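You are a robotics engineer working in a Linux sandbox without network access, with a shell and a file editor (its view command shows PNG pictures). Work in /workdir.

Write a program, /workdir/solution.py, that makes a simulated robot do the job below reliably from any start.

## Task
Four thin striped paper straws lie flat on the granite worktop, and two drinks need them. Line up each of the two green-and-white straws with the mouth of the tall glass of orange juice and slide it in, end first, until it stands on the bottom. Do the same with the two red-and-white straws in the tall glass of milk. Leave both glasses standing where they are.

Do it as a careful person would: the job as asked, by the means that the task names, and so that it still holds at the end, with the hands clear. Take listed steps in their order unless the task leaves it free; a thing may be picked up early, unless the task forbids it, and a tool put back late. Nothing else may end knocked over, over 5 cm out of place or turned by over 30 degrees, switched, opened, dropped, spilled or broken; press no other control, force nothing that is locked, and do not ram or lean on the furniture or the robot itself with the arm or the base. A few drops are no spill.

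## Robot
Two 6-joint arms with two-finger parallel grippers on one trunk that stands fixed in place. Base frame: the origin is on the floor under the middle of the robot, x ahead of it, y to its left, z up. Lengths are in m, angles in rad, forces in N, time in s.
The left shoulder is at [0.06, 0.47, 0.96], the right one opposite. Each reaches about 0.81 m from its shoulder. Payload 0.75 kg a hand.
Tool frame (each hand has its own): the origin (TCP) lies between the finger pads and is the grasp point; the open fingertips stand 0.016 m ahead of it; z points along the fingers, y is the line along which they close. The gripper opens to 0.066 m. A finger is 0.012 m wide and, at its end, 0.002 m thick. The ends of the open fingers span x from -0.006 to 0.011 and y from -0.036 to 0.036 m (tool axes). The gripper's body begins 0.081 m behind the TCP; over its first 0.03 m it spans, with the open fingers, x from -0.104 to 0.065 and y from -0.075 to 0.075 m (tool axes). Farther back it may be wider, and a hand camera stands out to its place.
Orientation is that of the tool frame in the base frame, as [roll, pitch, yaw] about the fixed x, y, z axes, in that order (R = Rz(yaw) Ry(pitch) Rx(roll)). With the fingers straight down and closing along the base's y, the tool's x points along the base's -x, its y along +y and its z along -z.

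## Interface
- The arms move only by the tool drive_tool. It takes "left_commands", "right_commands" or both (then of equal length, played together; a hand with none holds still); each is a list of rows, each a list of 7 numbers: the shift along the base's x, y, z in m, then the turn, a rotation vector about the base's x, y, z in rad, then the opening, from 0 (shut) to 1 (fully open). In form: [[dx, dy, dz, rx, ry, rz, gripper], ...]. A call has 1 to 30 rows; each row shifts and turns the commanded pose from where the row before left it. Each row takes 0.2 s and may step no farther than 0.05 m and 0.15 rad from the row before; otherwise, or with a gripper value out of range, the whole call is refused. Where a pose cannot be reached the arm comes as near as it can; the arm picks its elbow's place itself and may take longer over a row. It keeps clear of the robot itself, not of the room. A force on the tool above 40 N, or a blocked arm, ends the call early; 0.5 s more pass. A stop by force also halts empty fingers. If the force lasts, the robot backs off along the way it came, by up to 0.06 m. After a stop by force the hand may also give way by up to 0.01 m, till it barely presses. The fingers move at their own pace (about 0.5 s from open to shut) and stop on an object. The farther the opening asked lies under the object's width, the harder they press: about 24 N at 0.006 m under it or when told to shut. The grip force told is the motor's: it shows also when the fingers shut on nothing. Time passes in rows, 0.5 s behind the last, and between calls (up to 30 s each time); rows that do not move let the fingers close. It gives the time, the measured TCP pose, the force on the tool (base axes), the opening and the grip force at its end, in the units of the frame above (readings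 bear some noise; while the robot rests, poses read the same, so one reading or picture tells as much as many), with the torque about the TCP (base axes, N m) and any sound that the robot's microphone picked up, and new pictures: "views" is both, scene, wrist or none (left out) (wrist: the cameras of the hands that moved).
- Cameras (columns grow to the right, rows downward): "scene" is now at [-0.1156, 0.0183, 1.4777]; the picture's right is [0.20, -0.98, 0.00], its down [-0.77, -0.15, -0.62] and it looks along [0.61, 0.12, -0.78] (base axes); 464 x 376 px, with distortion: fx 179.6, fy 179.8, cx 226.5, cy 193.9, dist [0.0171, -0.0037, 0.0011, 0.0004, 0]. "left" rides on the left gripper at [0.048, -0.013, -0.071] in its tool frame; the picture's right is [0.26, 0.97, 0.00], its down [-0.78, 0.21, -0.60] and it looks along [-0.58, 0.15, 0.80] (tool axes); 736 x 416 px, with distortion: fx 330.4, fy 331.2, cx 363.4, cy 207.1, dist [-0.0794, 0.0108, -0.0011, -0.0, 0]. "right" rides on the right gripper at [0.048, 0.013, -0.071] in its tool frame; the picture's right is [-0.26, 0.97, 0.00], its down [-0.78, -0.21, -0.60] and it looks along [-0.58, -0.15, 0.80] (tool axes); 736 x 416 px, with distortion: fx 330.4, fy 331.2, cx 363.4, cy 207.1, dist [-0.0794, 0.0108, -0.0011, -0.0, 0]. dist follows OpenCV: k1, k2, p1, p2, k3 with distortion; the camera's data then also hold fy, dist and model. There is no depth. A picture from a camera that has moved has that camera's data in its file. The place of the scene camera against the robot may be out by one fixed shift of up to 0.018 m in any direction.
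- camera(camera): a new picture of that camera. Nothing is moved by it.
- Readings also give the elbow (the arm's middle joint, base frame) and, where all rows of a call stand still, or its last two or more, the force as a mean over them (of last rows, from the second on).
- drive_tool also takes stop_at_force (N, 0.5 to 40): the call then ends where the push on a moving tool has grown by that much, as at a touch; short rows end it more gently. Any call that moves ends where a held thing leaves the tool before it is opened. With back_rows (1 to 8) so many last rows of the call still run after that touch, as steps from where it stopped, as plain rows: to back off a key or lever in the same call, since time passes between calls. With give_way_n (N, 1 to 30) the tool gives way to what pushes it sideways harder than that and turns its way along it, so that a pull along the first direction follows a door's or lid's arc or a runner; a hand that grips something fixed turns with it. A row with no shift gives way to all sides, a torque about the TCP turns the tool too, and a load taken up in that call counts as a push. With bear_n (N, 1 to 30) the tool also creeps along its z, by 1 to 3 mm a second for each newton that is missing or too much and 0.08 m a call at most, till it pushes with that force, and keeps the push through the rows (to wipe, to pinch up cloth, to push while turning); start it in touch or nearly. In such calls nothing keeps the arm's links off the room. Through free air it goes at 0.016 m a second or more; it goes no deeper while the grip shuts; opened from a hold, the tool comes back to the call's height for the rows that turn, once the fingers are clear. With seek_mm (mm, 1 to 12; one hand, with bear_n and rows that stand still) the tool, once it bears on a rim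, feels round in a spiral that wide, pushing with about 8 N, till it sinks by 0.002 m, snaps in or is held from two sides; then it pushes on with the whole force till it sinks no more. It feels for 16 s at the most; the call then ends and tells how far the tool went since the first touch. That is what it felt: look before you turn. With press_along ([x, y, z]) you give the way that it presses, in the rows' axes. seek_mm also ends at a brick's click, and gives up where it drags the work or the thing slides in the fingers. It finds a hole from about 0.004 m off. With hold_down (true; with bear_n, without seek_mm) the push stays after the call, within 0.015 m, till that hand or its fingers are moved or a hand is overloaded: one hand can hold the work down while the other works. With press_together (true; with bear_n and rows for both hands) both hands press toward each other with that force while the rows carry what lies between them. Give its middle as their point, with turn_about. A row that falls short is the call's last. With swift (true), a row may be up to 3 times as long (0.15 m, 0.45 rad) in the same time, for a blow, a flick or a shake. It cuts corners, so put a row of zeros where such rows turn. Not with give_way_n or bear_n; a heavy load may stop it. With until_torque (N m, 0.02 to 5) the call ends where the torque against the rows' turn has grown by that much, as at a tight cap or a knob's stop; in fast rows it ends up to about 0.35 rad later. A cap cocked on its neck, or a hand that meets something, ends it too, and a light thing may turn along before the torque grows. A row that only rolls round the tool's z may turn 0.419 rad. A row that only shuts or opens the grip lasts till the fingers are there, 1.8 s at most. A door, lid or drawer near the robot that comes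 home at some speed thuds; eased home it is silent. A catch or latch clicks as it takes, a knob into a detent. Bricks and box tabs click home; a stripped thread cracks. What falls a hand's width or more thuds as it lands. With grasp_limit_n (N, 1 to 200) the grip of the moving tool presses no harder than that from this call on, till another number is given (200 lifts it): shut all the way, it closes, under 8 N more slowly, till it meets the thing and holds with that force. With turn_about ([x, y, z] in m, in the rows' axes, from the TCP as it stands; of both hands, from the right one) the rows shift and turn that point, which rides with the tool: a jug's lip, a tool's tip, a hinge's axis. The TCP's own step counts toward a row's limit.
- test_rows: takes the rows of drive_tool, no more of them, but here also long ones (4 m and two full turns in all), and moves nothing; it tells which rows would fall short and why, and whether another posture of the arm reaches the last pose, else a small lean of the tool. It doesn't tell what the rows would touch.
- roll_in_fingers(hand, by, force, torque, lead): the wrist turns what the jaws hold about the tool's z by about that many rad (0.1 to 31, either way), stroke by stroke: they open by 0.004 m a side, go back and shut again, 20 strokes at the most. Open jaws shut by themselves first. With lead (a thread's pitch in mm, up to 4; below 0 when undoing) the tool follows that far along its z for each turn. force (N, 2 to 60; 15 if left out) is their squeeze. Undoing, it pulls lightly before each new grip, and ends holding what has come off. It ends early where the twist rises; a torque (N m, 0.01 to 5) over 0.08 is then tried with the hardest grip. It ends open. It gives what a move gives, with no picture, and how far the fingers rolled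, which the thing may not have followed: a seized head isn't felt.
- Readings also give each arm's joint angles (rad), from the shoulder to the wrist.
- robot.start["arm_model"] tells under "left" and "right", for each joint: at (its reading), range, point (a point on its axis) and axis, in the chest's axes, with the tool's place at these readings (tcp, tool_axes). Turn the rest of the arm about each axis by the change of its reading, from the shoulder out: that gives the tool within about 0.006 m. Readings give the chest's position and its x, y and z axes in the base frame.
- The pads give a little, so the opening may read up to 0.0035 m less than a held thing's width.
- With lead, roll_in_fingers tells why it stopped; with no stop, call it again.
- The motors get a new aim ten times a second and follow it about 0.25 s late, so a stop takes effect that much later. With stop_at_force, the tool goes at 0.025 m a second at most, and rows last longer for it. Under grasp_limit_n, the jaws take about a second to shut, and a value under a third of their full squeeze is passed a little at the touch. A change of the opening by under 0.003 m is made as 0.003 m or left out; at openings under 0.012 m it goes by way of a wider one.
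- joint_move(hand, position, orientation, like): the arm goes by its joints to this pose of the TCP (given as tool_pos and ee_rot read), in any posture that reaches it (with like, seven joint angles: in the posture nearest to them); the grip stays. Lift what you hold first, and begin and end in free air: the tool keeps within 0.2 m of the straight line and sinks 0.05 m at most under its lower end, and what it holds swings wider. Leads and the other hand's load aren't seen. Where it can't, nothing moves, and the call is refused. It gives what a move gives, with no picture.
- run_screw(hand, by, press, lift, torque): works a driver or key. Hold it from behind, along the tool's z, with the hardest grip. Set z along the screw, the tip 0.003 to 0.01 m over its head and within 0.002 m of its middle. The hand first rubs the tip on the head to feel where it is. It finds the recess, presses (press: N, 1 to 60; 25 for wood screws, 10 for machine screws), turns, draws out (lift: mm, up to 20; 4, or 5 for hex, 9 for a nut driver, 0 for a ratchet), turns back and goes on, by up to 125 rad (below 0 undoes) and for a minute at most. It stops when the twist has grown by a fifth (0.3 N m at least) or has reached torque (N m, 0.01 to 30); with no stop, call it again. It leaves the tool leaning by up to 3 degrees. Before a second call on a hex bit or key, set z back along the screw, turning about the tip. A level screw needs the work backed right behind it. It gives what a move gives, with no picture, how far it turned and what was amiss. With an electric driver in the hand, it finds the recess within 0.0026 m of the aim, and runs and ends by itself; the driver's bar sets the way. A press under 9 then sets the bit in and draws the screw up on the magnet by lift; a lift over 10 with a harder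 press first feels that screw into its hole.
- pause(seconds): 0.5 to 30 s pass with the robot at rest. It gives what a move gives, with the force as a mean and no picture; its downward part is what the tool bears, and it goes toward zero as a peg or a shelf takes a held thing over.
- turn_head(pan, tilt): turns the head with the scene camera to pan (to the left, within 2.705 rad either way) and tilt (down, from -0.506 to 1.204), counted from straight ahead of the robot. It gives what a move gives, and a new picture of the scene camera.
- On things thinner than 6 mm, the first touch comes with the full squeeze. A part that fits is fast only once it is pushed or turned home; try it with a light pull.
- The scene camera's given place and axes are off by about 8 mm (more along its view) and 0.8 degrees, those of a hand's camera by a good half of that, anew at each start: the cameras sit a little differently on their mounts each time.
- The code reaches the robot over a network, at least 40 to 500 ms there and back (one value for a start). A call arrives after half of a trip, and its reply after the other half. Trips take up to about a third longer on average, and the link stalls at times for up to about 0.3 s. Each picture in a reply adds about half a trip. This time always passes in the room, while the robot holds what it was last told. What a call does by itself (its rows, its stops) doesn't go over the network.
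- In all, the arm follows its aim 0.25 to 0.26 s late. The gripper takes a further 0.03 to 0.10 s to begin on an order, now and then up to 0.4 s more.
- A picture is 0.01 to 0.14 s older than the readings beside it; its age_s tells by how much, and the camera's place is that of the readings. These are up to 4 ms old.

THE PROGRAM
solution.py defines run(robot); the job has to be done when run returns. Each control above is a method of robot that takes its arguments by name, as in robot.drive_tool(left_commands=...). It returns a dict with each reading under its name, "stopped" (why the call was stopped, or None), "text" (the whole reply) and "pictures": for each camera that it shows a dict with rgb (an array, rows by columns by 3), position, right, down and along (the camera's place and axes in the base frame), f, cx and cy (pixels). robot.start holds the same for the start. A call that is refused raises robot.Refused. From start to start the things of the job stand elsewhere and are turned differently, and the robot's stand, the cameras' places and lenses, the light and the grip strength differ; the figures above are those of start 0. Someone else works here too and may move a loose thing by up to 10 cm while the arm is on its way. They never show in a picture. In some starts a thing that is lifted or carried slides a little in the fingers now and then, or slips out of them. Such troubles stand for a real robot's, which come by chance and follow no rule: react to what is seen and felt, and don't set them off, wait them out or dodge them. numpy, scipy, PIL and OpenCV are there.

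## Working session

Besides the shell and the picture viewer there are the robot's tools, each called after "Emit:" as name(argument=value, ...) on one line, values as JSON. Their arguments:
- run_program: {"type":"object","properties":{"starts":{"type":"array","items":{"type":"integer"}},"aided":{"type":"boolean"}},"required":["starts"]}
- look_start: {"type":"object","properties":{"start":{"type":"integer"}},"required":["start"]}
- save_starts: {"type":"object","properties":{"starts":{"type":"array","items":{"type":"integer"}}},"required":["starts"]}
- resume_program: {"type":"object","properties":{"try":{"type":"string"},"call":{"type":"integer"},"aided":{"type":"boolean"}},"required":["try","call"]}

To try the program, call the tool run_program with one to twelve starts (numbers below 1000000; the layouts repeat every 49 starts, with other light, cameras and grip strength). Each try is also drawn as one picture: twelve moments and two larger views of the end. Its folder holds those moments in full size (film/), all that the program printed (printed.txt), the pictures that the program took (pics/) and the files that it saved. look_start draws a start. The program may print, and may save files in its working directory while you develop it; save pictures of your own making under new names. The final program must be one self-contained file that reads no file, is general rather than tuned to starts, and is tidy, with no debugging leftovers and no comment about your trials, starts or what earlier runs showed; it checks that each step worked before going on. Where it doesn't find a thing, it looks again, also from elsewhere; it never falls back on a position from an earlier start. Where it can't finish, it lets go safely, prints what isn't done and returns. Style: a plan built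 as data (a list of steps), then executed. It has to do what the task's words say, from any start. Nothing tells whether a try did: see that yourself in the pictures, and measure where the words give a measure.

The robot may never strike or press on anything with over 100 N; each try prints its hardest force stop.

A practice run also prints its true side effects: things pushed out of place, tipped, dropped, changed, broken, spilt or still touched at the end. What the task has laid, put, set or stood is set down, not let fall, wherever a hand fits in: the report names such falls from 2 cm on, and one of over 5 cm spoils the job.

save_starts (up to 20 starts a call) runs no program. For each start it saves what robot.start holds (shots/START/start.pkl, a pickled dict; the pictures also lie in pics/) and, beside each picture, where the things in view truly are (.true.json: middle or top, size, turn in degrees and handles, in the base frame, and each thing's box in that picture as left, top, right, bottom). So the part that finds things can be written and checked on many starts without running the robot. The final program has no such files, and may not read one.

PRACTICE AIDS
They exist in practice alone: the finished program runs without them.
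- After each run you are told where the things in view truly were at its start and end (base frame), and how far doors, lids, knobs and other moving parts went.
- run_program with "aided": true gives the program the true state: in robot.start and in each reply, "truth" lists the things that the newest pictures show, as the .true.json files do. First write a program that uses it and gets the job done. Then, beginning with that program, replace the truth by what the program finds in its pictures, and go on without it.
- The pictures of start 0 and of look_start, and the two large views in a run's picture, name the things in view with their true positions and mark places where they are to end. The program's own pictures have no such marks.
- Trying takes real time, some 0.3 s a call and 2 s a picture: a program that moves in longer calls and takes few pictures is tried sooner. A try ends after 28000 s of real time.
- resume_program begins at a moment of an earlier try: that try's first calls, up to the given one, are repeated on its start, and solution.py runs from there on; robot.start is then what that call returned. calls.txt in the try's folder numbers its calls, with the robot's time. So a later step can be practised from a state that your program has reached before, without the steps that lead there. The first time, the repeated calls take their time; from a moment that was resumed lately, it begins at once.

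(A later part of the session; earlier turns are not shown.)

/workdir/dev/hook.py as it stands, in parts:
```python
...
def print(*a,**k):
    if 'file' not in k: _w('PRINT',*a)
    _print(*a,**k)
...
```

Emit:
run_program(starts=[13,15,16,17,31,7], aided=true)

```text
start 13: the program ran to its end; ended at 1470 s after 1561 calls; force stops 0; side effects: none; picture: runs/034_start13/film.png
truly, at the start (base frame, m): paper straw middle [0.5, 0.25, 0.903], turned -90.0 degrees; glass top [0.556, 0.076, 0.914], turned -18.0 degrees; paper straw middle [0.383, 0.287, 0.903], turned -130.0 degrees; paper straw middle [0.373, -0.053, 0.903], turned -73.0 degrees; glass top [0.598, -0.079, 0.914], turned 0.0 degrees; paper straw middle [0.57, -0.183, 0.903], turned 17.0 degrees; tall glass middle [0.556, 0.076, 0.975], turned -18.0 degrees; tall glass middle [0.598, -0.079, 0.975], turned 0.0 degrees; top island storage unit drawer middle [0.502, -0.12, 0.78], slid to 0.0 (shut 0.0, open 0.475); top island utensil unit drawer middle [0.502, 0.98, 0.78], slid to 0.0 (shut 0.0, open 0.475)
truly, at the end (base frame, m): paper straw middle [0.512, 0.249, 0.903], turned -96.0 degrees; glass top [0.556, 0.076, 0.914], turned -18.0 degrees; paper straw middle [0.388, 0.29, 0.903], turned -133.0 degrees; paper straw middle [0.37, -0.058, 0.903], turned -75.0 degrees; glass top [0.598, -0.079, 0.914], turned 0.0 degrees; paper straw middle [0.585, -0.192, 0.903], turned 12.0 degrees; dial middle [0.61, -0.33, 0.948], turned to 0.0 degrees (shut 0.0, open 355.0); tall glass middle [0.598, -0.079, 0.975], turned 0.0 degrees; kitchen timer middle [0.61, -0.33, 0.917], turned -80.0 degrees; top island storage unit drawer middle [0.502, -0.12, 0.78], slid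 to 0.0 (shut 0.0, open 0.475); tall glass middle [0.556, 0.076, 0.975], turned -18.0 degrees; kitchen scale middle [0.82, -0.28, 0.909], turned -94.0 degrees; second island storage unit drawer middle [0.502, -0.12, 0.636], slid to 0.0 (shut 0.0, open 0.475)
truly, parts that move: top island storage unit drawer slides from 0 (shut) to 475 (open) mm: 0 at the start, 0 to 0 on the way, 0 at the end; top island utensil unit drawer slides from 0 (shut) to 475 (open) mm: 0 at the start, 0 to 0 on the way, 0 at the end; dial turns from 0 (shut) to 355 (open) degrees: 0 at the start, 0 to 0 on the way, 0 at the end; kitchen scale tare button slides from 0 (shut) to 2 (open) mm: -0 at the start, -0 to -0 on the way, -0 at the end; right island crockery cupboard door turns from 0 (shut) to 108 (open) degrees: 0 at the start, 0 to 0 on the way, 0 at the end; peeler swivel turns from -30 (shut) to 30 (open) degrees: 18.7 at the start, 18.7 to 18.7 on the way, 18.7 at the end; second island storage unit drawer slides from 0 (shut) to 475 (open) mm: 0 at the start, 0 to 0 on the way, 0 at the end; third island storage unit drawer slides from 0 (shut) to 475 (open) mm: 0 at the start, 0 to 0 on the way, 0 at the end
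the fingers missed the straw
the fingers missed the straw
the fingers missed the straw
the fingers missed the straw
the fingers missed the straw

start 15: the program ran to its end; ended at 1168 s after 973 calls; force stops 0; side effects: none; picture: runs/034_start15/film.png
truly, at the start (base frame, m): paper straw middle [0.566, 0.113, 0.903], turned -8.0 degrees; glass top [0.485, -0.009, 0.914], turned 16.0 degrees; paper straw middle [0.347, 0.211, 0.903], turned -88.0 degrees; paper straw middle [0.344, -0.083, 0.903], turned 152.0 degrees; glass top [0.664, -0.133, 0.914], turned 168.0 degrees; paper straw middle [0.556, -0.251, 0.903], turned 7.0 degrees; tall glass middle [0.485, -0.009, 0.975], turned 16.0 degrees; top island storage unit drawer middle [0.502, -0.17, 0.78], slid to 0.0 (shut 0.0, open 0.475); tall glass middle [0.664, -0.133, 0.975], turned 168.0 degrees; dial middle [0.61, -0.38, 0.948], turned to 0.0 degrees (shut 0.0, open 355.0); kitchen timer middle [0.61, -0.38, 0.917], turned -80.0 degrees; top island utensil unit drawer middle [0.502, 0.93, 0.78], slid to 0.0 (shut 0.0, open 0.475); mango middle [0.679, 0.952, 0.926], turned -21.0 degrees; carrot middle [0.769, 0.666, 0.914], turned 164.0 degrees
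truly, at the end (base frame, m): paper straw middle [0.574, 0.104, 0.903], turned -13.0 degrees; glass top [0.485, -0.009, 0.914], turned 16.0 degrees; paper straw middle [0.354, 0.217, 0.903], turned -92.0 degrees; paper straw middle [0.347, -0.088, 0.903], turned 149.0 degrees; glass top [0.664, -0.133, 0.914], turned 168.0 degrees; paper straw middle [0.56, -0.256, 0.903], turned 4.0 degrees; dial middle [0.61, -0.38, 0.948], turned to 0.0 degrees (shut 0.0, open 355.0); kitchen timer middle [0.61, -0.38, 0.917], turned -80.0 degrees; tall glass middle [0.664, -0.133, 0.975], turned 168.0 degrees; top island storage unit drawer middle [0.502, -0.17, 0.78], slid to 0.0 (shut 0.0, open 0.475); tall glass middle [0.485, -0.009, 0.975], turned 16.0 degrees; kitchen scale middle [0.82, -0.33, 0.909], turned -94.0 degrees; second island storage unit drawer middle [0.502, -0.17, 0.636], slid to 0.0 (shut 0.0, open 0.475)
truly, parts that move: top island storage unit drawer slides from 0 (shut) to 475 (open) mm: 0 at the start, 0 to 0 on the way, 0 at the end; dial turns from 0 (shut) to 355 (open) degrees: 0 at the start, 0 to 0 on the way, 0 at the end; top island utensil unit drawer slides from 0 (shut) to 475 (open) mm: 0 at the start, 0 to 0 on the way, 0 at the end; kitchen scale tare button slides from 0 (shut) to 2 (open) mm: -0 at the start, -0 to -0 on the way, -0 at the end; right island crockery cupboard door turns from 0 (shut) to 108 (open) degrees: 0 at the start, 0 to 0 on the way, 0 at the end; peeler swivel turns from -30 (shut) to 30 (open) degrees: 18.7 at the start, 18.7 to 18.7 on the way, 18.7 at the end; second island storage unit drawer slides from 0 (shut) to 475 (open) mm: 0 at the start, 0 to 0 on the way, 0 at the end; third island storage unit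 drawer slides from 0 (shut) to 475 (open) mm: 0 at the start, 0 to 0 on the way, 0 at the end
the fingers missed the straw

start 16: the program ran to its end; ended at 1680 s after 1753 calls; force stops 0; side effects: none; picture: runs/034_start16/film.png
truly, at the start (base frame, m): paper straw middle [0.431, 0.321, 0.903], turned -70.0 degrees; glass top [0.574, 0.208, 0.914], turned 53.0 degrees; paper straw middle [0.328, 0.253, 0.903], turned -90.0 degrees; paper straw middle [0.348, -0.186, 0.903], turned 175.0 degrees; glass top [0.625, -0.025, 0.914], turned -139.0 degrees; paper straw middle [0.429, -0.263, 0.903], turned -3.0 degrees; tall glass middle [0.574, 0.208, 0.975], turned 53.0 degrees; tall glass middle [0.625, -0.025, 0.975], turned -139.0 degrees; top island storage unit drawer middle [0.502, -0.12, 0.78], slid to 0.0 (shut 0.0, open 0.475); dial middle [0.61, -0.33, 0.948], turned to 0.0 degrees (shut 0.0, open 355.0); kitchen timer middle [0.61, -0.33, 0.917], turned -80.0 degrees
truly, at the end (base frame, m): paper straw middle [0.429, 0.331, 0.903], turned -71.0 degrees; glass top [0.574, 0.208, 0.914], turned 53.0 degrees; paper straw middle [0.328, 0.257, 0.903], turned -94.0 degrees; paper straw middle [0.348, -0.2, 0.903], turned 170.0 degrees; glass top [0.625, -0.025, 0.914], turned -139.0 degrees; paper straw middle [0.429, -0.256, 0.903], turned -9.0 degrees; top island storage unit drawer middle [0.502, -0.12, 0.78], slid to 0.0 (shut 0.0, open 0.475); dial middle [0.61, -0.33, 0.948], turned to 0.0 degrees (shut 0.0, open 355.0); kitchen timer middle [0.61, -0.33, 0.917], turned -80.0 degrees; tall glass middle [0.625, -0.025, 0.975], turned -139.0 degrees; second island storage unit drawer middle [0.502, -0.12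, 0.636], slid to 0.0 (shut 0.0, open 0.475)
truly, parts that move: top island storage unit drawer slides from 0 (shut) to 475 (open) mm: 0 at the start, 0 to 0 on the way, 0 at the end; dial turns from 0 (shut) to 355 (open) degrees: 0 at the start, 0 to 0 on the way, 0 at the end; kitchen scale tare button slides from 0 (shut) to 2 (open) mm: -0 at the start, -0 to -0 on the way, -0 at the end; right island crockery cupboard door turns from 0 (shut) to 108 (open) degrees: 0 at the start, 0 to 0 on the way, 0 at the end; second island storage unit drawer slides from 0 (shut) to 475 (open) mm: 0 at the start, 0 to 0 on the way, 0 at the end
the fingers missed the straw
the fingers missed the straw
the fingers missed the straw
the fingers missed the straw
the fingers missed the straw
the fingers missed the straw
the fingers missed the straw
the fingers missed the straw
the fingers missed the straw

start 17: the program ran to its end; ended at 2032 s after 1831 calls; force stops 0; side effects: none; picture: runs/034_start17/film.png
truly, at the start (base frame, m): paper straw middle [0.469, 0.192, 0.903], turned -92.0 degrees; glass top [0.562, 0.135, 0.914], turned 65.0 degrees; paper straw middle [0.417, 0.289, 0.903], turned -103.0 degrees; paper straw middle [0.381, 0.001, 0.903], turned 100.0 degrees; glass top [0.474, -0.077, 0.914], turned 43.0 degrees; paper straw middle [0.51, -0.307, 0.903], turned -82.0 degrees; tall glass middle [0.474, -0.077, 0.975], turned 43.0 degrees; tall glass middle [0.562, 0.135, 0.975], turned 65.0 degrees; top island storage unit drawer middle [0.502, -0.12, 0.78], slid to 0.0 (shut 0.0, open 0.475); dial middle [0.61, -0.33, 0.948], turned to 0.0 degrees (shut 0.0, open 355.0); kitchen timer middle [0.61, -0.33, 0.917],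 turned -80.0 degrees
truly, at the end (base frame, m): paper straw middle [0.461, 0.189, 0.903], turned -96.0 degrees; paper straw middle [0.43, 0.293, 0.903], turned -110.0 degrees; paper straw middle [0.371, -0.007, 0.903], turned 93.0 degrees; glass top [0.474, -0.077, 0.914], turned 43.0 degrees; paper straw middle [0.5, -0.309, 0.903], turned -87.0 degrees; tall glass middle [0.474, -0.077, 0.975], turned 43.0 degrees; tall glass middle [0.562, 0.135, 0.975], turned 65.0 degrees; top island storage unit drawer middle [0.502, -0.12, 0.78], slid to 0.0 (shut 0.0, open 0.475); second island storage unit drawer middle [0.502, -0.12, 0.636], slid to 0.0 (shut 0.0, open 0.475)
truly, parts that move: top island storage unit drawer slides from 0 (shut) to 475 (open) mm: 0 at the start, 0 to 0 on the way, 0 at the end; dial turns from 0 (shut) to 355 (open) degrees: 0 at the start, 0 to 0 on the way, 0 at the end; kitchen scale tare button slides from 0 (shut) to 2 (open) mm: -0 at the start, -0 to -0 on the way, -0 at the end; second island storage unit drawer slides from 0 (shut) to 475 (open) mm: 0 at the start, 0 to 0 on the way, 0 at the end; third island storage unit drawer slides from 0 (shut) to 475 (open) mm: 0 at the start, 0 to 0 on the way, 0 at the end
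the fingers missed the straw
the fingers missed the straw
the fingers missed the straw
the fingers missed the straw

start 31: the program ran to its end; ended at 1466 s after 1505 calls; force stops 0; side effects: none; picture: runs/034_start31/film.png
truly, at the start (base frame, m): paper straw middle [0.511, 0.231, 0.903], turned 114.0 degrees; glass top [0.675, 0.147, 0.914], turned 27.0 degrees; paper straw middle [0.515, 0.057, 0.903], turned 39.0 degrees; paper straw middle [0.46, -0.119, 0.903], turned -38.0 degrees; glass top [0.658, -0.026, 0.914], turned -91.0 degrees; paper straw middle [0.596, -0.235, 0.903], turned 11.0 degrees; tall glass middle [0.675, 0.147, 0.975], turned 27.0 degrees; tall glass middle [0.658, -0.026, 0.975], turned -91.0 degrees
truly, at the end (base frame, m): paper straw middle [0.504, 0.226, 0.903], turned 111.0 degrees; glass top [0.675, 0.147, 0.914], turned 27.0 degrees; paper straw middle [0.516, 0.055, 0.903], turned 42.0 degrees; paper straw middle [0.458, -0.126, 0.903], turned -41.0 degrees; glass top [0.658, -0.026, 0.914], turned -91.0 degrees; paper straw middle [0.599, -0.241, 0.903], turned 6.0 degrees; dial middle [0.71, -0.33, 0.948], turned to 0.0 degrees (shut 0.0, open 355.0); kitchen timer middle [0.71, -0.33, 0.917], turned -80.0 degrees; tall glass middle [0.658, -0.026, 0.975], turned -91.0 degrees; top island storage unit drawer middle [0.602, -0.12, 0.78], slid to 0.0 (shut 0.0, open 0.475); kitchen scale tare button middle [0.83, -0.329, 0.919], slid to -0.0 (shut 0.0, open 0.002); second island storage unit drawer middle [0.602, -0.12, 0.636], slid to 0.0 (shut 0.0, open 0.475); kitchen scale middle [0.92, -0.28, 0.909], turned -94.0 degrees; tall glass middle [0.675, 0.147, 0.975], turned 27.0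 degrees
truly, parts that move: dial turns from 0 (shut) to 355 (open) degrees: 0 at the start, 0 to 0 on the way, 0 at the end; top island storage unit drawer slides from 0 (shut) to 475 (open) mm: 0 at the start, 0 to 0 on the way, 0 at the end; second island storage unit drawer slides from 0 (shut) to 475 (open) mm: 0 at the start, 0 to 0 on the way, 0 at the end; right island crockery cupboard door turns from 0 (shut) to 108 (open) degrees: 0 at the start, 0 to 0 on the way, 0 at the end; kitchen scale tare button slides from 0 (shut) to 2 (open) mm: -0 at the start, -0 to -0 on the way, -0 at the end; third island storage unit drawer slides from 0 (shut) to 475 (open) mm: 0 at the start, 0 to 0 on the way, 0 at the end
the fingers missed the straw
the fingers missed the straw
the fingers missed the straw
the fingers missed the straw
the fingers missed the straw
the fingers missed the straw

start 7: the program ran to its end; ended at 1141 s after 1219 calls; force stops 0; side effects: none; picture: runs/034_start7/film.png
truly, at the start (base frame, m): paper straw middle [0.429, 0.18, 0.903], turned -178.0 degrees; glass top [0.588, 0.021, 0.914], turned -62.0 degrees; paper straw middle [0.358, 0.103, 0.903], turned 13.0 degrees; paper straw middle [0.387, -0.214, 0.903], turned -43.0 degrees; glass top [0.651, -0.082, 0.914], turned 148.0 degrees; paper straw middle [0.633, -0.241, 0.903], turned 81.0 degrees; tall glass middle [0.588, 0.021, 0.975], turned -62.0 degrees; top island storage unit drawer middle [0.502, -0.22, 0.78], slid to 0.0 (shut 0.0, open 0.475); tall glass middle [0.651, -0.082, 0.975], turned 148.0 degrees; dial middle [0.61, -0.43, 0.948], turned to 0.0 degrees (shut 0.0, open 355.0); kitchen timer middle [0.61, -0.43, 0.917], turned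 -80.0 degrees
truly, at the end (base frame, m): paper straw middle [0.427, 0.185, 0.903], turned -179.0 degrees; glass top [0.588, 0.021, 0.914], turned -62.0 degrees; paper straw middle [0.364, 0.097, 0.903], turned 7.0 degrees; paper straw middle [0.379, -0.22, 0.903], turned -46.0 degrees; glass top [0.651, -0.082, 0.914], turned 148.0 degrees; paper straw middle [0.641, -0.246, 0.903], turned 77.0 degrees; dial middle [0.61, -0.43, 0.948], turned to 0.0 degrees (shut 0.0, open 355.0); kitchen timer middle [0.61, -0.43, 0.917], turned -80.0 degrees; kitchen scale tare button middle [0.73, -0.429, 0.919], slid to -0.0 (shut 0.0, open 0.002); kitchen scale middle [0.82, -0.38, 0.909], turned -94.0 degrees; tall glass middle [0.651, -0.082, 0.975], turned 148.0 degrees; top island storage unit drawer middle [0.502, -0.22, 0.78], slid to 0.0 (shut 0.0, open 0.475); teaspoon middle [0.88, -0.14, 0.907], turned -10.0 degrees; tall glass middle [0.588, 0.021, 0.975], turned -62.0 degrees; second island storage unit drawer middle [0.502, -0.22, 0.636], slid to 0.0 (shut 0.0, open 0.475); vegetable peeler middle [0.757, 0.06, 0.943], turned -150.0 degrees
truly, parts that move: top island storage unit drawer slides from 0 (shut) to 475 (open) mm: 0 at the start, 0 to 0 on the way, 0 at the end; dial turns from 0 (shut) to 355 (open) degrees: 0 at the start, 0 to 0 on the way, 0 at the end; kitchen scale tare button slides from 0 (shut) to 2 (open) mm: -0 at the start, -0 to -0 on the way, -0 at the end; right island crockery cupboard door turns from 0 (shut) to 108 (open) degrees: 0 at the start, 0 to 0 on the way, 0 at the end; second island storage unit drawer slides from 0 (shut) to 475 (open) mm: 0 at the start, 0 to 0 on the way, 0 at the end
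the fingers missed the straw
the fingers missed the straw
the fingers missed the straw
the fingers missed the straw
the fingers missed the straw
```

```bash
cd /workdir; cat > dev/t48.py <<'E'
import pickle,sys,glob,numpy as np
from scipy.spatial.transform import Rotation as Ro
tot=[];shown=0
for d in sorted(glob.glob('/workdir/runs/%s_start*'%sys.argv[1])):
    S=pickle.load(open(d+'/ser.pkl','rb'));EV=pickle.load(open(d+'/log.pkl','rb'))[0]
    dts=[b[2]['t']-a[2]['t'] for a,b in zip(EV,EV[1:]) if 't' in a[2] and 't' in b[2]];med=np.median(dts)
    for col,k,(p,R),(p2,R2),n0,n1,ok,h in S:
        out=[];last=13;z0=EV[n0][2][h+'_tool_pos'][2];nc=0;ev=0;ne=0
        for i in range(n0+1,n1+1):
            n,kw,r=EV[i];Rw=np.array(kw[h+'_commands']);g=Rw[-1,-1]*66;dt=r['t']-EV[i-1][2]['t'];mv=np.abs(Rw[:,:3]).sum()>1e-5
            if mv: out.append('e%.1f/%.1f(%+.1f)'%(r[h+'_opening']*1e3,r[h+'_grasp_force'],(r[h+'_tool_pos'][2]-z0)*1e3));ne+=1
            elif g<10:
                e=med+2>dt>med+.5 or r[h+'_grasp_force']>8 or r['stopped'];ev+=bool(e);nc+=1
                out.append('[%.1f]%.1f:%.1f/%.1f%s'%(EV[i-1][2][h+'_opening']*1e3,g,r[h+'_opening']*1e3,r[h+'_grasp_force'],'*%.1fs'%dt if e else ''))
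        tot.append((ok,nc,ev,ne,(EV[n1][2][h+'_tool_pos'][2]-z0)*1e3,EV[n1][2][h+'_grasp_force']))
        if (not ok or ev) and shown<int(sys.argv[2]): shown+=1;print(d[-7:],h[0],k,'roll %.0f pitch %.0f'%(np.degrees(R[2,1]),np.degrees(R[2,0])),'f0 %.1f'%EV[n0][2][h+'_grasp_force'],ok,nc,' '.join(out[:14]),'...' if len(out)>14 else '',' '.join(out[14:][-3:]))
T=np.array(tot,float);print(len(T),'ok',T[:,0].mean(),'closings',np.percentile(T[T[:,0]==1,1],[10,50,75,90,99]),'events',T[:,2].sum(),'eases',T[:,3].mean(),'rise ok',np.percentile(T[T[:,0]==1,4],[5,50,75,90,99]).round(1),'f',np.percentile(T[T[:,0]==1,5],[5,50,95]))
E
python dev/t48.py 034 45
```

```text
start13 l 2 roll -8 pitch 10 f0 0.0 False 12 [13.4]5.6:5.5/1.1 [13.4]5.6:4.8/0.0 [12.8]6.2:5.5/0.0 [12.5]5.6:5.1/0.0 [13.2]5.0:4.4/0.1 [13.2]5.0:4.4/0.1 [12.5]5.6:5.1/0.1 [13.2]5.0:4.2/0.1 [13.2]5.0:4.2/0.1 [13.2]5.0:4.4/0.0 [13.4]5.4:4.8/0.1 [13.0]4.6:3.7/0.0  
start13 l 4 roll -8 pitch 10 f0 0.0 False 40 [13.2]7.0:6.6/0.0 [12.1]6.8:6.4/0.1 [13.2]7.0:6.2/0.0 [13.0]6.6:5.9/0.1 [12.3]7.2:6.6/0.1 [12.1]6.8:6.4/0.1 [12.8]6.2:5.5/0.2 [12.8]6.2:5.7/0.1 [12.3]7.2:6.8/0.1 [12.3]7.2:6.6/0.0 [12.1]6.8:6.2/0.0 [12.5]5.6:5.5/0.7 [12.8]6.2:5.5/0.0 [12.1]6.8:6.2/0.2 ... [11.9]6.4:5.9/0.0 [12.5]5.6:5.5/0.8 [12.1]6.8:6.6/0.1
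start13 l 7 roll -8 pitch 10 f0 0.1 False 40 [13.4]5.6:4.8/0.1 [12.8]6.2:5.7/0.0 [12.8]6.2:5.5/0.0 [13.4]5.4:4.6/0.1 [12.8]6.2:5.5/0.1 [13.4]5.4:4.8/0.1 [13.0]6.6:5.7/0.1 [12.8]6.2:5.5/0.1 [13.4]5.4:4.8/0.0 [13.0]6.6:5.7/0.1 [12.8]6.2:5.5/0.1 [13.4]5.4:4.8/0.2 [13.0]6.6:5.7/0.1 [12.8]6.2:5.5/0.0 ... [13.0]6.6:5.7/0.1 [12.8]6.2:5.5/0.1 [13.4]5.4:4.8/0.0
start13 l 10 roll -8 pitch 10 f0 0.1 False 40 [12.5]5.6:5.5/0.4 [13.0]6.6:5.9/0.1 [12.3]7.2:6.6/0.1 [12.1]6.8:6.4/0.1 [12.8]6.2:5.7/0.4 [12.1]6.8:6.4/0.0 [12.8]6.2:5.5/0.9 [11.9]6.4:5.7/0.0 [11.9]6.4:5.7/0.1 [12.3]7.2:6.6/0.1 [11.9]6.4:5.5/0.0 [12.1]6.8:5.9/0.1 [12.3]7.2:6.6/0.0 [12.1]6.8:5.9/0.0 ... [11.7]6.0:5.5/0.5 [11.9]6.4:5.7/0.0 [12.1]6.8:6.4/0.1
start13 l 7 roll -0 pitch -0 f0 0.0 False 20 [13.4]5.6:5.5/1.1 [13.4]5.6:4.6/0.1 [12.8]6.2:5.5/0.2 [13.4]5.4:4.8/0.2 [13.0]4.8:5.7/0.1 [12.8]6.2:5.5/0.0 [13.4]5.4:4.8/0.0 [12.8]6.2:5.7/0.1 [12.8]6.2:5.3/0.1 [13.2]5.0:4.6/0.1 [12.8]6.2:5.3/0.0 [13.2]5.0:4.6/0.1 [12.5]5.6:5.3/0.0 [13.2]5.0:4.4/0.1 ... [13.0]4.6:3.7/0.0 [12.8]4.2:3.7/0.1 [12.8]4.2:3.3/0.1
start15 l 8 roll -8 pitch -1 f0 0.0 False 31 [13.3]7.2:6.8/0.1 [12.7]6.0:5.5/0.5 [13.5]5.6:4.9/0.0 [13.0]6.6:5.9/0.0 [12.9]6.4:5.9/0.0 [12.9]6.4:5.9/0.1 [12.7]6.0:5.5/0.1 [12.5]5.6:4.9/0.1 [13.0]6.6:6.1/0.1 [13.1]6.8:6.1/0.1 [13.1]6.8:6.2/0.2 [13.3]5.2:4.6/0.0 [12.5]5.6:4.9/0.0 [13.0]6.6:6.1/0.1 ... [13.3]5.2:4.4/0.0 [13.4]5.4:4.9/0.0 [12.9]4.6:3.6/0.0
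start16 l 3 roll 0 pitch 10 f0 0.8 False 40 e13.1/0.1(+0.3) [13.1]6.8:7.0/0.1 [13.0]6.6:5.9/0.2 [13.0]6.6:5.9/0.0 [13.0]6.6:5.9/0.1 [13.0]6.6:5.8/0.1 [12.8]6.2:5.6/0.1 [12.4]5.6:5.0/0.0 [13.1]6.8:6.1/0.1 [13.0]6.6:6.1/0.1 [13.0]6.6:6.1/0.1 [13.1]6.8:6.1/0.1 [13.1]6.8:6.3/0.2 [13.1]6.8:6.7/0.7 ... [12.4]5.6:5.0/0.1 [13.0]6.6:5.9/0.1 [12.8]6.2:5.8/0.1
start16 l 4 roll 0 pitch 10 f0 1.5 False 40 e13.5/0.1(+0.2) [13.5]5.6:5.0/0.1 [13.0]6.6:5.8/0.0 [12.6]5.8:5.2/0.1 [13.1]6.8:6.5/0.1 [13.3]7.2:6.5/0.1 [12.4]5.6:4.9/0.2 [12.8]6.2:5.6/0.1 [13.3]5.2:4.7/0.1 [12.8]6.2:5.2/0.0 [13.1]6.8:6.5/0.0 [13.3]5.2:4.9/0.8 [12.8]6.2:5.4/0.5 [13.3]5.2:4.9/0.5 ... [13.3]5.2:4.9/0.0 [13.0]6.6:5.8/0.0 [12.8]6.2:5.6/0.0
start16 l 5 roll 0 pitch 10 f0 1.8 False 40 e13.5/1.6(+0.1) e13.0/0.0(+0.1) [13.0]6.6:5.9/0.4 [12.8]6.2:5.6/0.0 [12.4]5.6:4.9/0.0 [13.0]6.6:5.8/0.1 [12.8]6.2:5.6/0.0 [12.6]5.8:5.2/0.1 [13.3]5.2:4.7/0.3 [12.6]5.8:5.2/0.1 [13.1]6.8:6.3/0.1 [13.3]5.2:4.7/0.0 [12.8]6.2:5.4/0.0 [13.3]5.2:4.9/0.0 ... [13.3]5.2:4.9/0.1 [12.8]6.2:5.8/0.0 [12.8]6.2:5.2/0.1
start16 l 6 roll 0 pitch 10 f0 3.4 False 40 e13.5/1.0(+0.1) e13.1/0.3(+0.1) [13.1]6.8:6.1/0.1 [13.1]6.8:6.3/0.1 [13.3]7.2:6.7/0.1 [12.8]6.2:5.2/0.1 [13.3]7.2:6.7/0.1 [12.6]5.8:5.2/0.0 [13.3]7.2:6.7/0.1 [12.6]5.8:5.2/0.0 [13.1]6.8:6.5/0.0 [13.3]7.2:6.8/0.1 [12.8]6.2:5.6/0.0 [12.6]5.8:5.2/0.1 ... [12.8]6.2:5.6/0.0 [12.4]5.4:5.0/0.0 [13.0]6.6:5.9/0.0
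start16 l 7 roll -0 pitch 10 f0 1.8 False 40 e13.0/0.9(+0.1) e12.8/0.3(+0.2) [12.8]6.2:5.4/0.2 [13.1]6.8:6.5/0.1 [13.3]7.2:6.8/0.1 [12.8]6.2:5.8/0.0 [12.8]6.2:5.2/0.1 [13.3]7.2:6.7/0.1 [12.8]6.2:5.4/1.0 [13.3]7.2:6.8/0.1 [12.8]6.2:5.6/0.4 [12.6]5.8:5.2/0.1 [13.1]6.8:6.5/0.5 [13.3]7.2:6.8/0.0 ... [13.3]5.2:4.9/0.1 [13.0]6.6:5.8/0.0 [12.8]6.2:5.6/0.0
start16 l 8 roll 0 pitch 10 f0 4.1 False 40 e13.7/2.9(+0.0) e12.8/0.2(+0.2) [12.8]6.2:5.4/0.0 [13.3]7.2:6.8/0.1 [12.8]6.2:5.6/0.1 [13.3]7.2:6.8/0.1 [12.8]6.2:5.6/0.1 [12.4]5.6:4.9/0.0 [13.0]6.6:5.8/0.1 [12.8]6.2:5.6/0.0 [12.6]5.8:5.2/0.0 [13.1]6.8:6.5/0.0 [13.3]5.2:4.9/0.1 [12.8]6.2:5.8/0.1 ... [13.0]6.6:5.9/0.1 [12.8]6.2:5.8/0.0 [12.8]6.2:5.4/0.0
start16 l 9 roll 0 pitch 10 f0 0.1 False 40 [13.1]6.8:6.3/0.2 [13.3]7.2:6.7/0.1 [12.6]5.8:5.2/0.2 [13.1]6.8:6.5/0.0 [13.3]7.2:6.8/0.0 [12.8]6.2:5.6/0.0 [12.6]5.8:5.2/0.1 [13.1]6.8:6.3/0.2 [13.3]7.2:6.7/0.1 [12.8]6.2:5.2/0.1 [13.3]7.2:6.7/0.0 [12.6]5.8:5.2/0.1 [13.3]7.2:6.7/0.2 [12.4]5.6:5.0/0.1 ... [12.6]5.8:5.2/0.0 [13.1]6.8:6.5/0.1 [13.5]5.6:4.9/0.1
start16 l 10 roll 0 pitch 10 f0 1.6 False 40 e13.5/1.1(+0.1) e13.3/0.5(+0.3) [13.3]7.2:6.5/0.1 [13.5]5.6:5.0/0.1 [13.0]6.6:5.9/0.1 [13.0]6.6:5.9/0.1 [13.0]6.6:5.8/0.1 [12.8]6.2:5.8/0.1 [12.8]6.2:5.2/0.0 [13.3]7.2:6.7/0.0 [12.8]6.2:5.2/0.1 [13.3]7.2:6.7/0.0 [12.6]5.8:5.2/0.1 [13.1]6.8:6.5/0.0 ... [12.4]5.6:5.0/0.1 [13.1]6.8:6.1/0.1 [13.1]6.8:6.3/0.1
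start16 l 11 roll 0 pitch 10 f0 1.3 False 40 e13.3/0.5(+0.0) [13.3]7.2:6.5/0.5 [13.3]7.2:6.7/0.0 [12.6]5.8:5.2/0.0 [13.1]6.8:6.5/0.0 [13.3]7.2:6.8/0.1 [12.8]6.2:5.8/0.0 [12.8]6.2:5.2/0.1 [13.3]7.2:6.7/0.1 [12.8]6.2:5.2/0.1 [13.3]7.2:6.7/0.0 [12.8]6.2:5.4/0.0 [13.3]7.2:6.7/0.1 [12.8]6.2:5.4/0.0 ... [12.8]6.2:5.4/0.2 [13.3]7.2:6.7/0.1 [12.8]6.2:5.6/0.1
start17 l 5 roll -0 pitch -0 f0 2.2 False 40 e13.6/0.5(+0.1) [13.6]5.8:5.3/0.1*1.8s [13.0]6.6:5.9/0.6 [12.7]6.0:5.6/0.9 [12.4]5.6:6.8/0.8 e6.5/0.1(+0.3) [13.6]5.8:5.3/0.1 [13.3]7.2:6.5/0.1 [13.0]6.6:5.9/0.1 [13.0]6.6:5.9/0.2 [13.0]6.6:5.9/0.0 [13.0]6.6:5.9/0.1 [12.7]6.0:5.3/0.0 [13.0]6.6:5.9/0.1 ... [13.3]7.2:6.5/0.1 [13.3]7.2:6.8/0.0 [12.7]6.0:5.6/0.1
start17 l 8 roll 0 pitch -0 f0 3.6 False 40 e14.3/3.1(+0.0) e12.7/0.0(+0.2) [12.7]6.0:5.6/0.2 [12.7]6.0:5.3/0.1 [13.3]7.2:6.5/0.2 [13.3]7.2:6.8/0.0 [12.7]6.0:5.6/0.1 [12.7]6.0:5.3/0.1 [13.3]7.2:6.5/0.0 [12.7]6.0:5.3/0.1 [13.3]7.2:6.5/0.1 [12.7]6.0:5.3/0.0 [13.3]7.2:6.5/0.1 [13.6]5.8:5.3/0.9 ... [12.7]6.0:5.3/0.0 [13.3]7.2:6.5/0.1 [13.6]5.8:5.3/0.3
start17 l 9 roll -0 pitch -0 f0 2.5 False 40 e13.6/2.0(+0.0) e12.7/0.9(+0.3) e12.7/0.2(+0.4) [12.7]6.0:5.3/0.1 [13.3]7.2:6.5/0.2 [13.6]5.8:5.3/0.7 [13.3]7.2:6.2/0.1 [13.3]7.2:6.8/0.1 [12.7]6.0:5.3/0.1 [13.3]7.2:6.8/0.0 [12.7]6.0:5.3/0.2 [13.3]7.2:6.8/0.1 [13.0]6.6:5.6/0.0 [12.7]6.0:5.3/0.1 ... [13.3]7.2:6.8/0.0 [12.4]5.6:5.0/0.5 [12.7]6.0:5.6/0.0
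start17 l 10 roll 0 pitch -0 f0 1.8 False 40 e13.3/1.3(+0.0) e12.7/0.1(+0.3) [12.7]6.0:5.6/0.0 [12.7]6.0:5.3/0.1 [13.3]7.2:6.5/0.0 [13.6]5.8:5.3/0.4 [13.3]7.2:6.2/0.1 [13.3]7.2:6.8/0.1 [12.7]6.0:5.3/0.1 [13.0]6.6:5.9/0.0 [12.7]6.0:5.3/0.2 [12.7]6.0:5.6/0.9 [12.1]6.8:6.2/0.1 [13.3]7.2:6.5/0.1 ... [12.1]6.8:6.2/0.0 [13.0]6.6:5.9/0.6 [12.7]6.0:5.6/0.0
start31 l 2 roll -15 pitch -0 f0 0.1 False 40 [12.6]5.8:5.3/0.2 [12.9]6.4:6.3/0.1 [13.3]7.2:6.6/0.1 [12.6]5.8:5.3/0.1 [12.9]6.4:5.9/0.1 [12.9]6.4:6.3/0.0 [13.3]7.2:6.3/0.0 [13.3]7.2:6.6/0.1 [12.9]6.4:5.6/0.1 [12.6]5.8:5.3/0.0 [13.3]7.2:6.6/0.1 [12.6]5.8:5.3/0.0 [13.3]7.2:6.6/0.1 [12.6]5.8:5.3/0.1 ... [12.9]6.4:5.9/0.2 [12.9]6.4:5.6/0.0 [12.6]5.8:5.3/0.2
start31 l 4 roll -15 pitch -0 f0 0.1 False 40 [12.6]5.8:5.3/0.1 [13.3]7.2:6.6/0.2 [12.6]5.8:5.3/0.1 [13.3]7.2:6.6/0.1 [12.6]5.8:5.3/0.0 [13.3]7.2:6.6/0.0 [12.6]5.8:5.3/0.0 [13.3]7.2:6.6/0.1 [12.6]5.8:5.3/0.0 [13.3]7.2:6.3/0.0 [13.3]7.2:6.6/0.1 [12.6]5.8:5.3/0.0 [13.3]7.2:6.6/0.0 [12.6]5.8:5.3/0.1 ... [12.9]6.4:5.6/0.0 [12.6]5.8:5.3/0.1 [13.3]5.2:4.6/0.1
start31 l 10 roll -15 pitch -0 f0 0.0 False 40 [12.9]6.4:6.3/2.2 e6.3/2.2(+0.4) e5.9/2.3(+0.5) e5.6/0.0(+1.8) [12.6]5.8:5.3/0.0 [12.9]6.4:6.3/0.2 [13.3]7.2:6.3/0.2 [13.3]7.2:7.0/0.0 [12.9]6.4:5.6/0.2 [12.6]5.8:5.3/0.1 [13.3]7.2:6.6/0.1 [12.9]6.4:5.6/0.1 [12.6]5.8:5.3/0.1 [13.3]7.2:6.6/0.0 ... [12.9]6.4:6.3/0.0 [13.3]5.2:4.6/0.0 [12.6]5.8:5.3/0.1
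start31 l 11 roll -15 pitch 0 f0 0.0 False 40 [13.3]7.2:6.3/0.0 [13.3]7.2:6.6/0.2 [12.6]5.8:5.3/0.0 [13.3]7.2:6.6/0.0 [12.6]5.8:5.3/0.0 [12.9]6.4:6.3/0.0 [13.3]7.2:6.3/0.1 [13.3]7.2:6.6/0.0 [12.6]5.8:5.3/0.1 [13.3]7.2:6.6/0.1 [12.6]5.8:5.3/0.1 [13.3]7.2:6.3/0.1 [13.3]7.2:6.6/0.0 [12.9]6.4:5.6/0.1 ... [12.9]6.4:5.9/0.2 [12.9]6.4:5.9/0.0 [12.9]6.4:5.9/0.1
start31 r 0 roll 0 pitch 0 f0 4.9 False 40 e13.6/4.0(+0.0) e12.9/1.5(+0.0) e12.6/0.1(+3.0) [12.6]5.8:5.3/0.0 [12.9]6.4:6.3/0.2 [13.3]7.2:6.3/0.0 [13.3]7.2:6.6/0.0 [12.6]5.8:5.6/0.0 [13.6]5.8:4.9/0.0 [12.9]6.4:5.9/0.1 [12.9]6.4:5.9/0.2 [12.9]6.4:5.9/0.0 [12.9]6.4:5.6/0.1 [12.6]5.8:5.6/1.0 ... [13.3]5.2:4.9/0.0 [12.9]4.4:3.8/0.1 [12.6]5.8:5.3/0.0
start31 r 5 roll 0 pitch 0 f0 0.0 False 40 [13.3]7.2:6.6/0.1 [12.9]6.4:5.6/0.0 [12.6]5.8:5.3/0.1 [13.3]7.2:6.6/0.0 [12.6]5.8:5.3/0.1 [12.9]6.4:6.3/0.1 [13.3]7.2:6.6/0.0 [12.6]5.8:5.3/0.0 [12.9]6.4:6.3/0.0 [13.3]7.2:6.3/0.2 [13.3]7.2:6.6/0.1 [12.9]6.4:5.6/0.1 [12.6]5.8:5.3/0.1 [13.3]7.2:6.6/0.0 ... [13.3]5.2:4.6/0.0 [13.3]5.2:4.9/0.1 [12.9]4.4:3.5/0.1
_start7 l 8 roll 0 pitch -0 f0 0.1 False 7 [13.5]5.6:4.8/0.0 [12.9]6.4:5.4/0.0 [12.6]5.8:5.1/0.0 [13.2]5.0:4.2/0.0 [13.2]5.0:4.5/0.0 [13.5]5.6:4.8/0.1 [12.9]4.4:3.6/0.0  
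_start7 r 2 roll -16 pitch 9 f0 0.1 False 12 [12.6]5.8:5.4/0.1 [13.5]5.6:4.8/0.1 [12.9]6.4:5.7/0.0 [12.6]5.8:5.4/0.0 [13.2]5.0:4.5/0.1 [12.6]5.8:5.1/0.1 [13.2]5.0:4.2/0.1 [13.2]5.0:4.5/0.0 [13.5]5.6:4.8/0.0 [12.9]4.4:3.9/0.1 [12.9]4.4:3.9/0.1 [12.9]4.4:3.6/0.1  
_start7 r 4 roll -15 pitch 10 f0 0.1 False 40 [12.6]5.8:5.1/0.1 [13.2]7.0:6.6/0.0 [13.5]5.6:4.8/0.0 [12.9]6.4:6.0/0.0 [12.9]6.4:5.7/0.0 [12.6]5.8:5.4/0.1 [13.5]5.6:4.8/0.0 [12.9]6.4:5.7/0.1 [12.6]5.8:5.1/0.1 [13.2]5.0:4.5/0.2 [13.5]5.6:4.8/0.1 [12.9]6.4:5.7/0.1 [12.9]6.4:5.7/0.2 [12.6]5.8:5.4/0.1 ... [12.9]6.4:5.7/0.0 [12.6]5.8:5.4/0.1 [13.5]5.6:4.8/0.0
_start7 r 8 roll -15 pitch 10 f0 0.0 False 24 [12.6]5.8:5.1/0.1 [13.2]7.0:6.6/0.1 [13.5]5.6:4.8/0.1 [12.9]6.4:6.0/0.1 [12.9]6.4:5.7/0.1 [12.9]6.4:5.4/0.0 [12.6]5.8:5.1/0.0 [13.2]5.0:4.2/0.1 [13.2]5.0:4.2/0.1 [13.2]5.0:4.8/0.0 [12.6]5.8:5.4/0.1 [13.2]5.0:4.8/0.0 [12.6]5.8:5.4/0.0 [13.2]5.0:4.8/0.0 ... [13.5]5.6:4.8/0.0 [12.9]4.4:3.9/0.0 [12.9]4.4:3.6/0.1
_start7 r 10 roll -15 pitch 10 f0 0.1 False 21 [13.2]7.0:6.3/0.1 [13.2]7.0:6.6/0.1 [12.6]5.8:5.4/0.2 [13.2]7.0:6.6/0.0 [12.6]5.8:5.1/0.1 [13.2]7.0:6.3/0.0 [13.5]5.6:4.8/0.0 [12.9]6.4:5.4/0.0 [12.6]5.8:5.1/0.1 [12.9]6.4:6.0/0.1 [12.9]6.4:6.0/0.1 [12.9]6.4:6.0/0.1 [13.2]5.0:4.2/0.1 [13.2]5.0:4.2/0.1 ... [13.2]5.0:4.5/0.0 [13.5]5.6:4.8/0.1 [12.9]4.4:3.6/0.1
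288 ok 0.8958333333333334 closings [ 1.  4.  8. 15. 28.] events 1.0 eases 1.3159722222222223 rise ok [-0.4  0.2  0.6  1.3  3. ] f [1.1 1.5 2. ]
```

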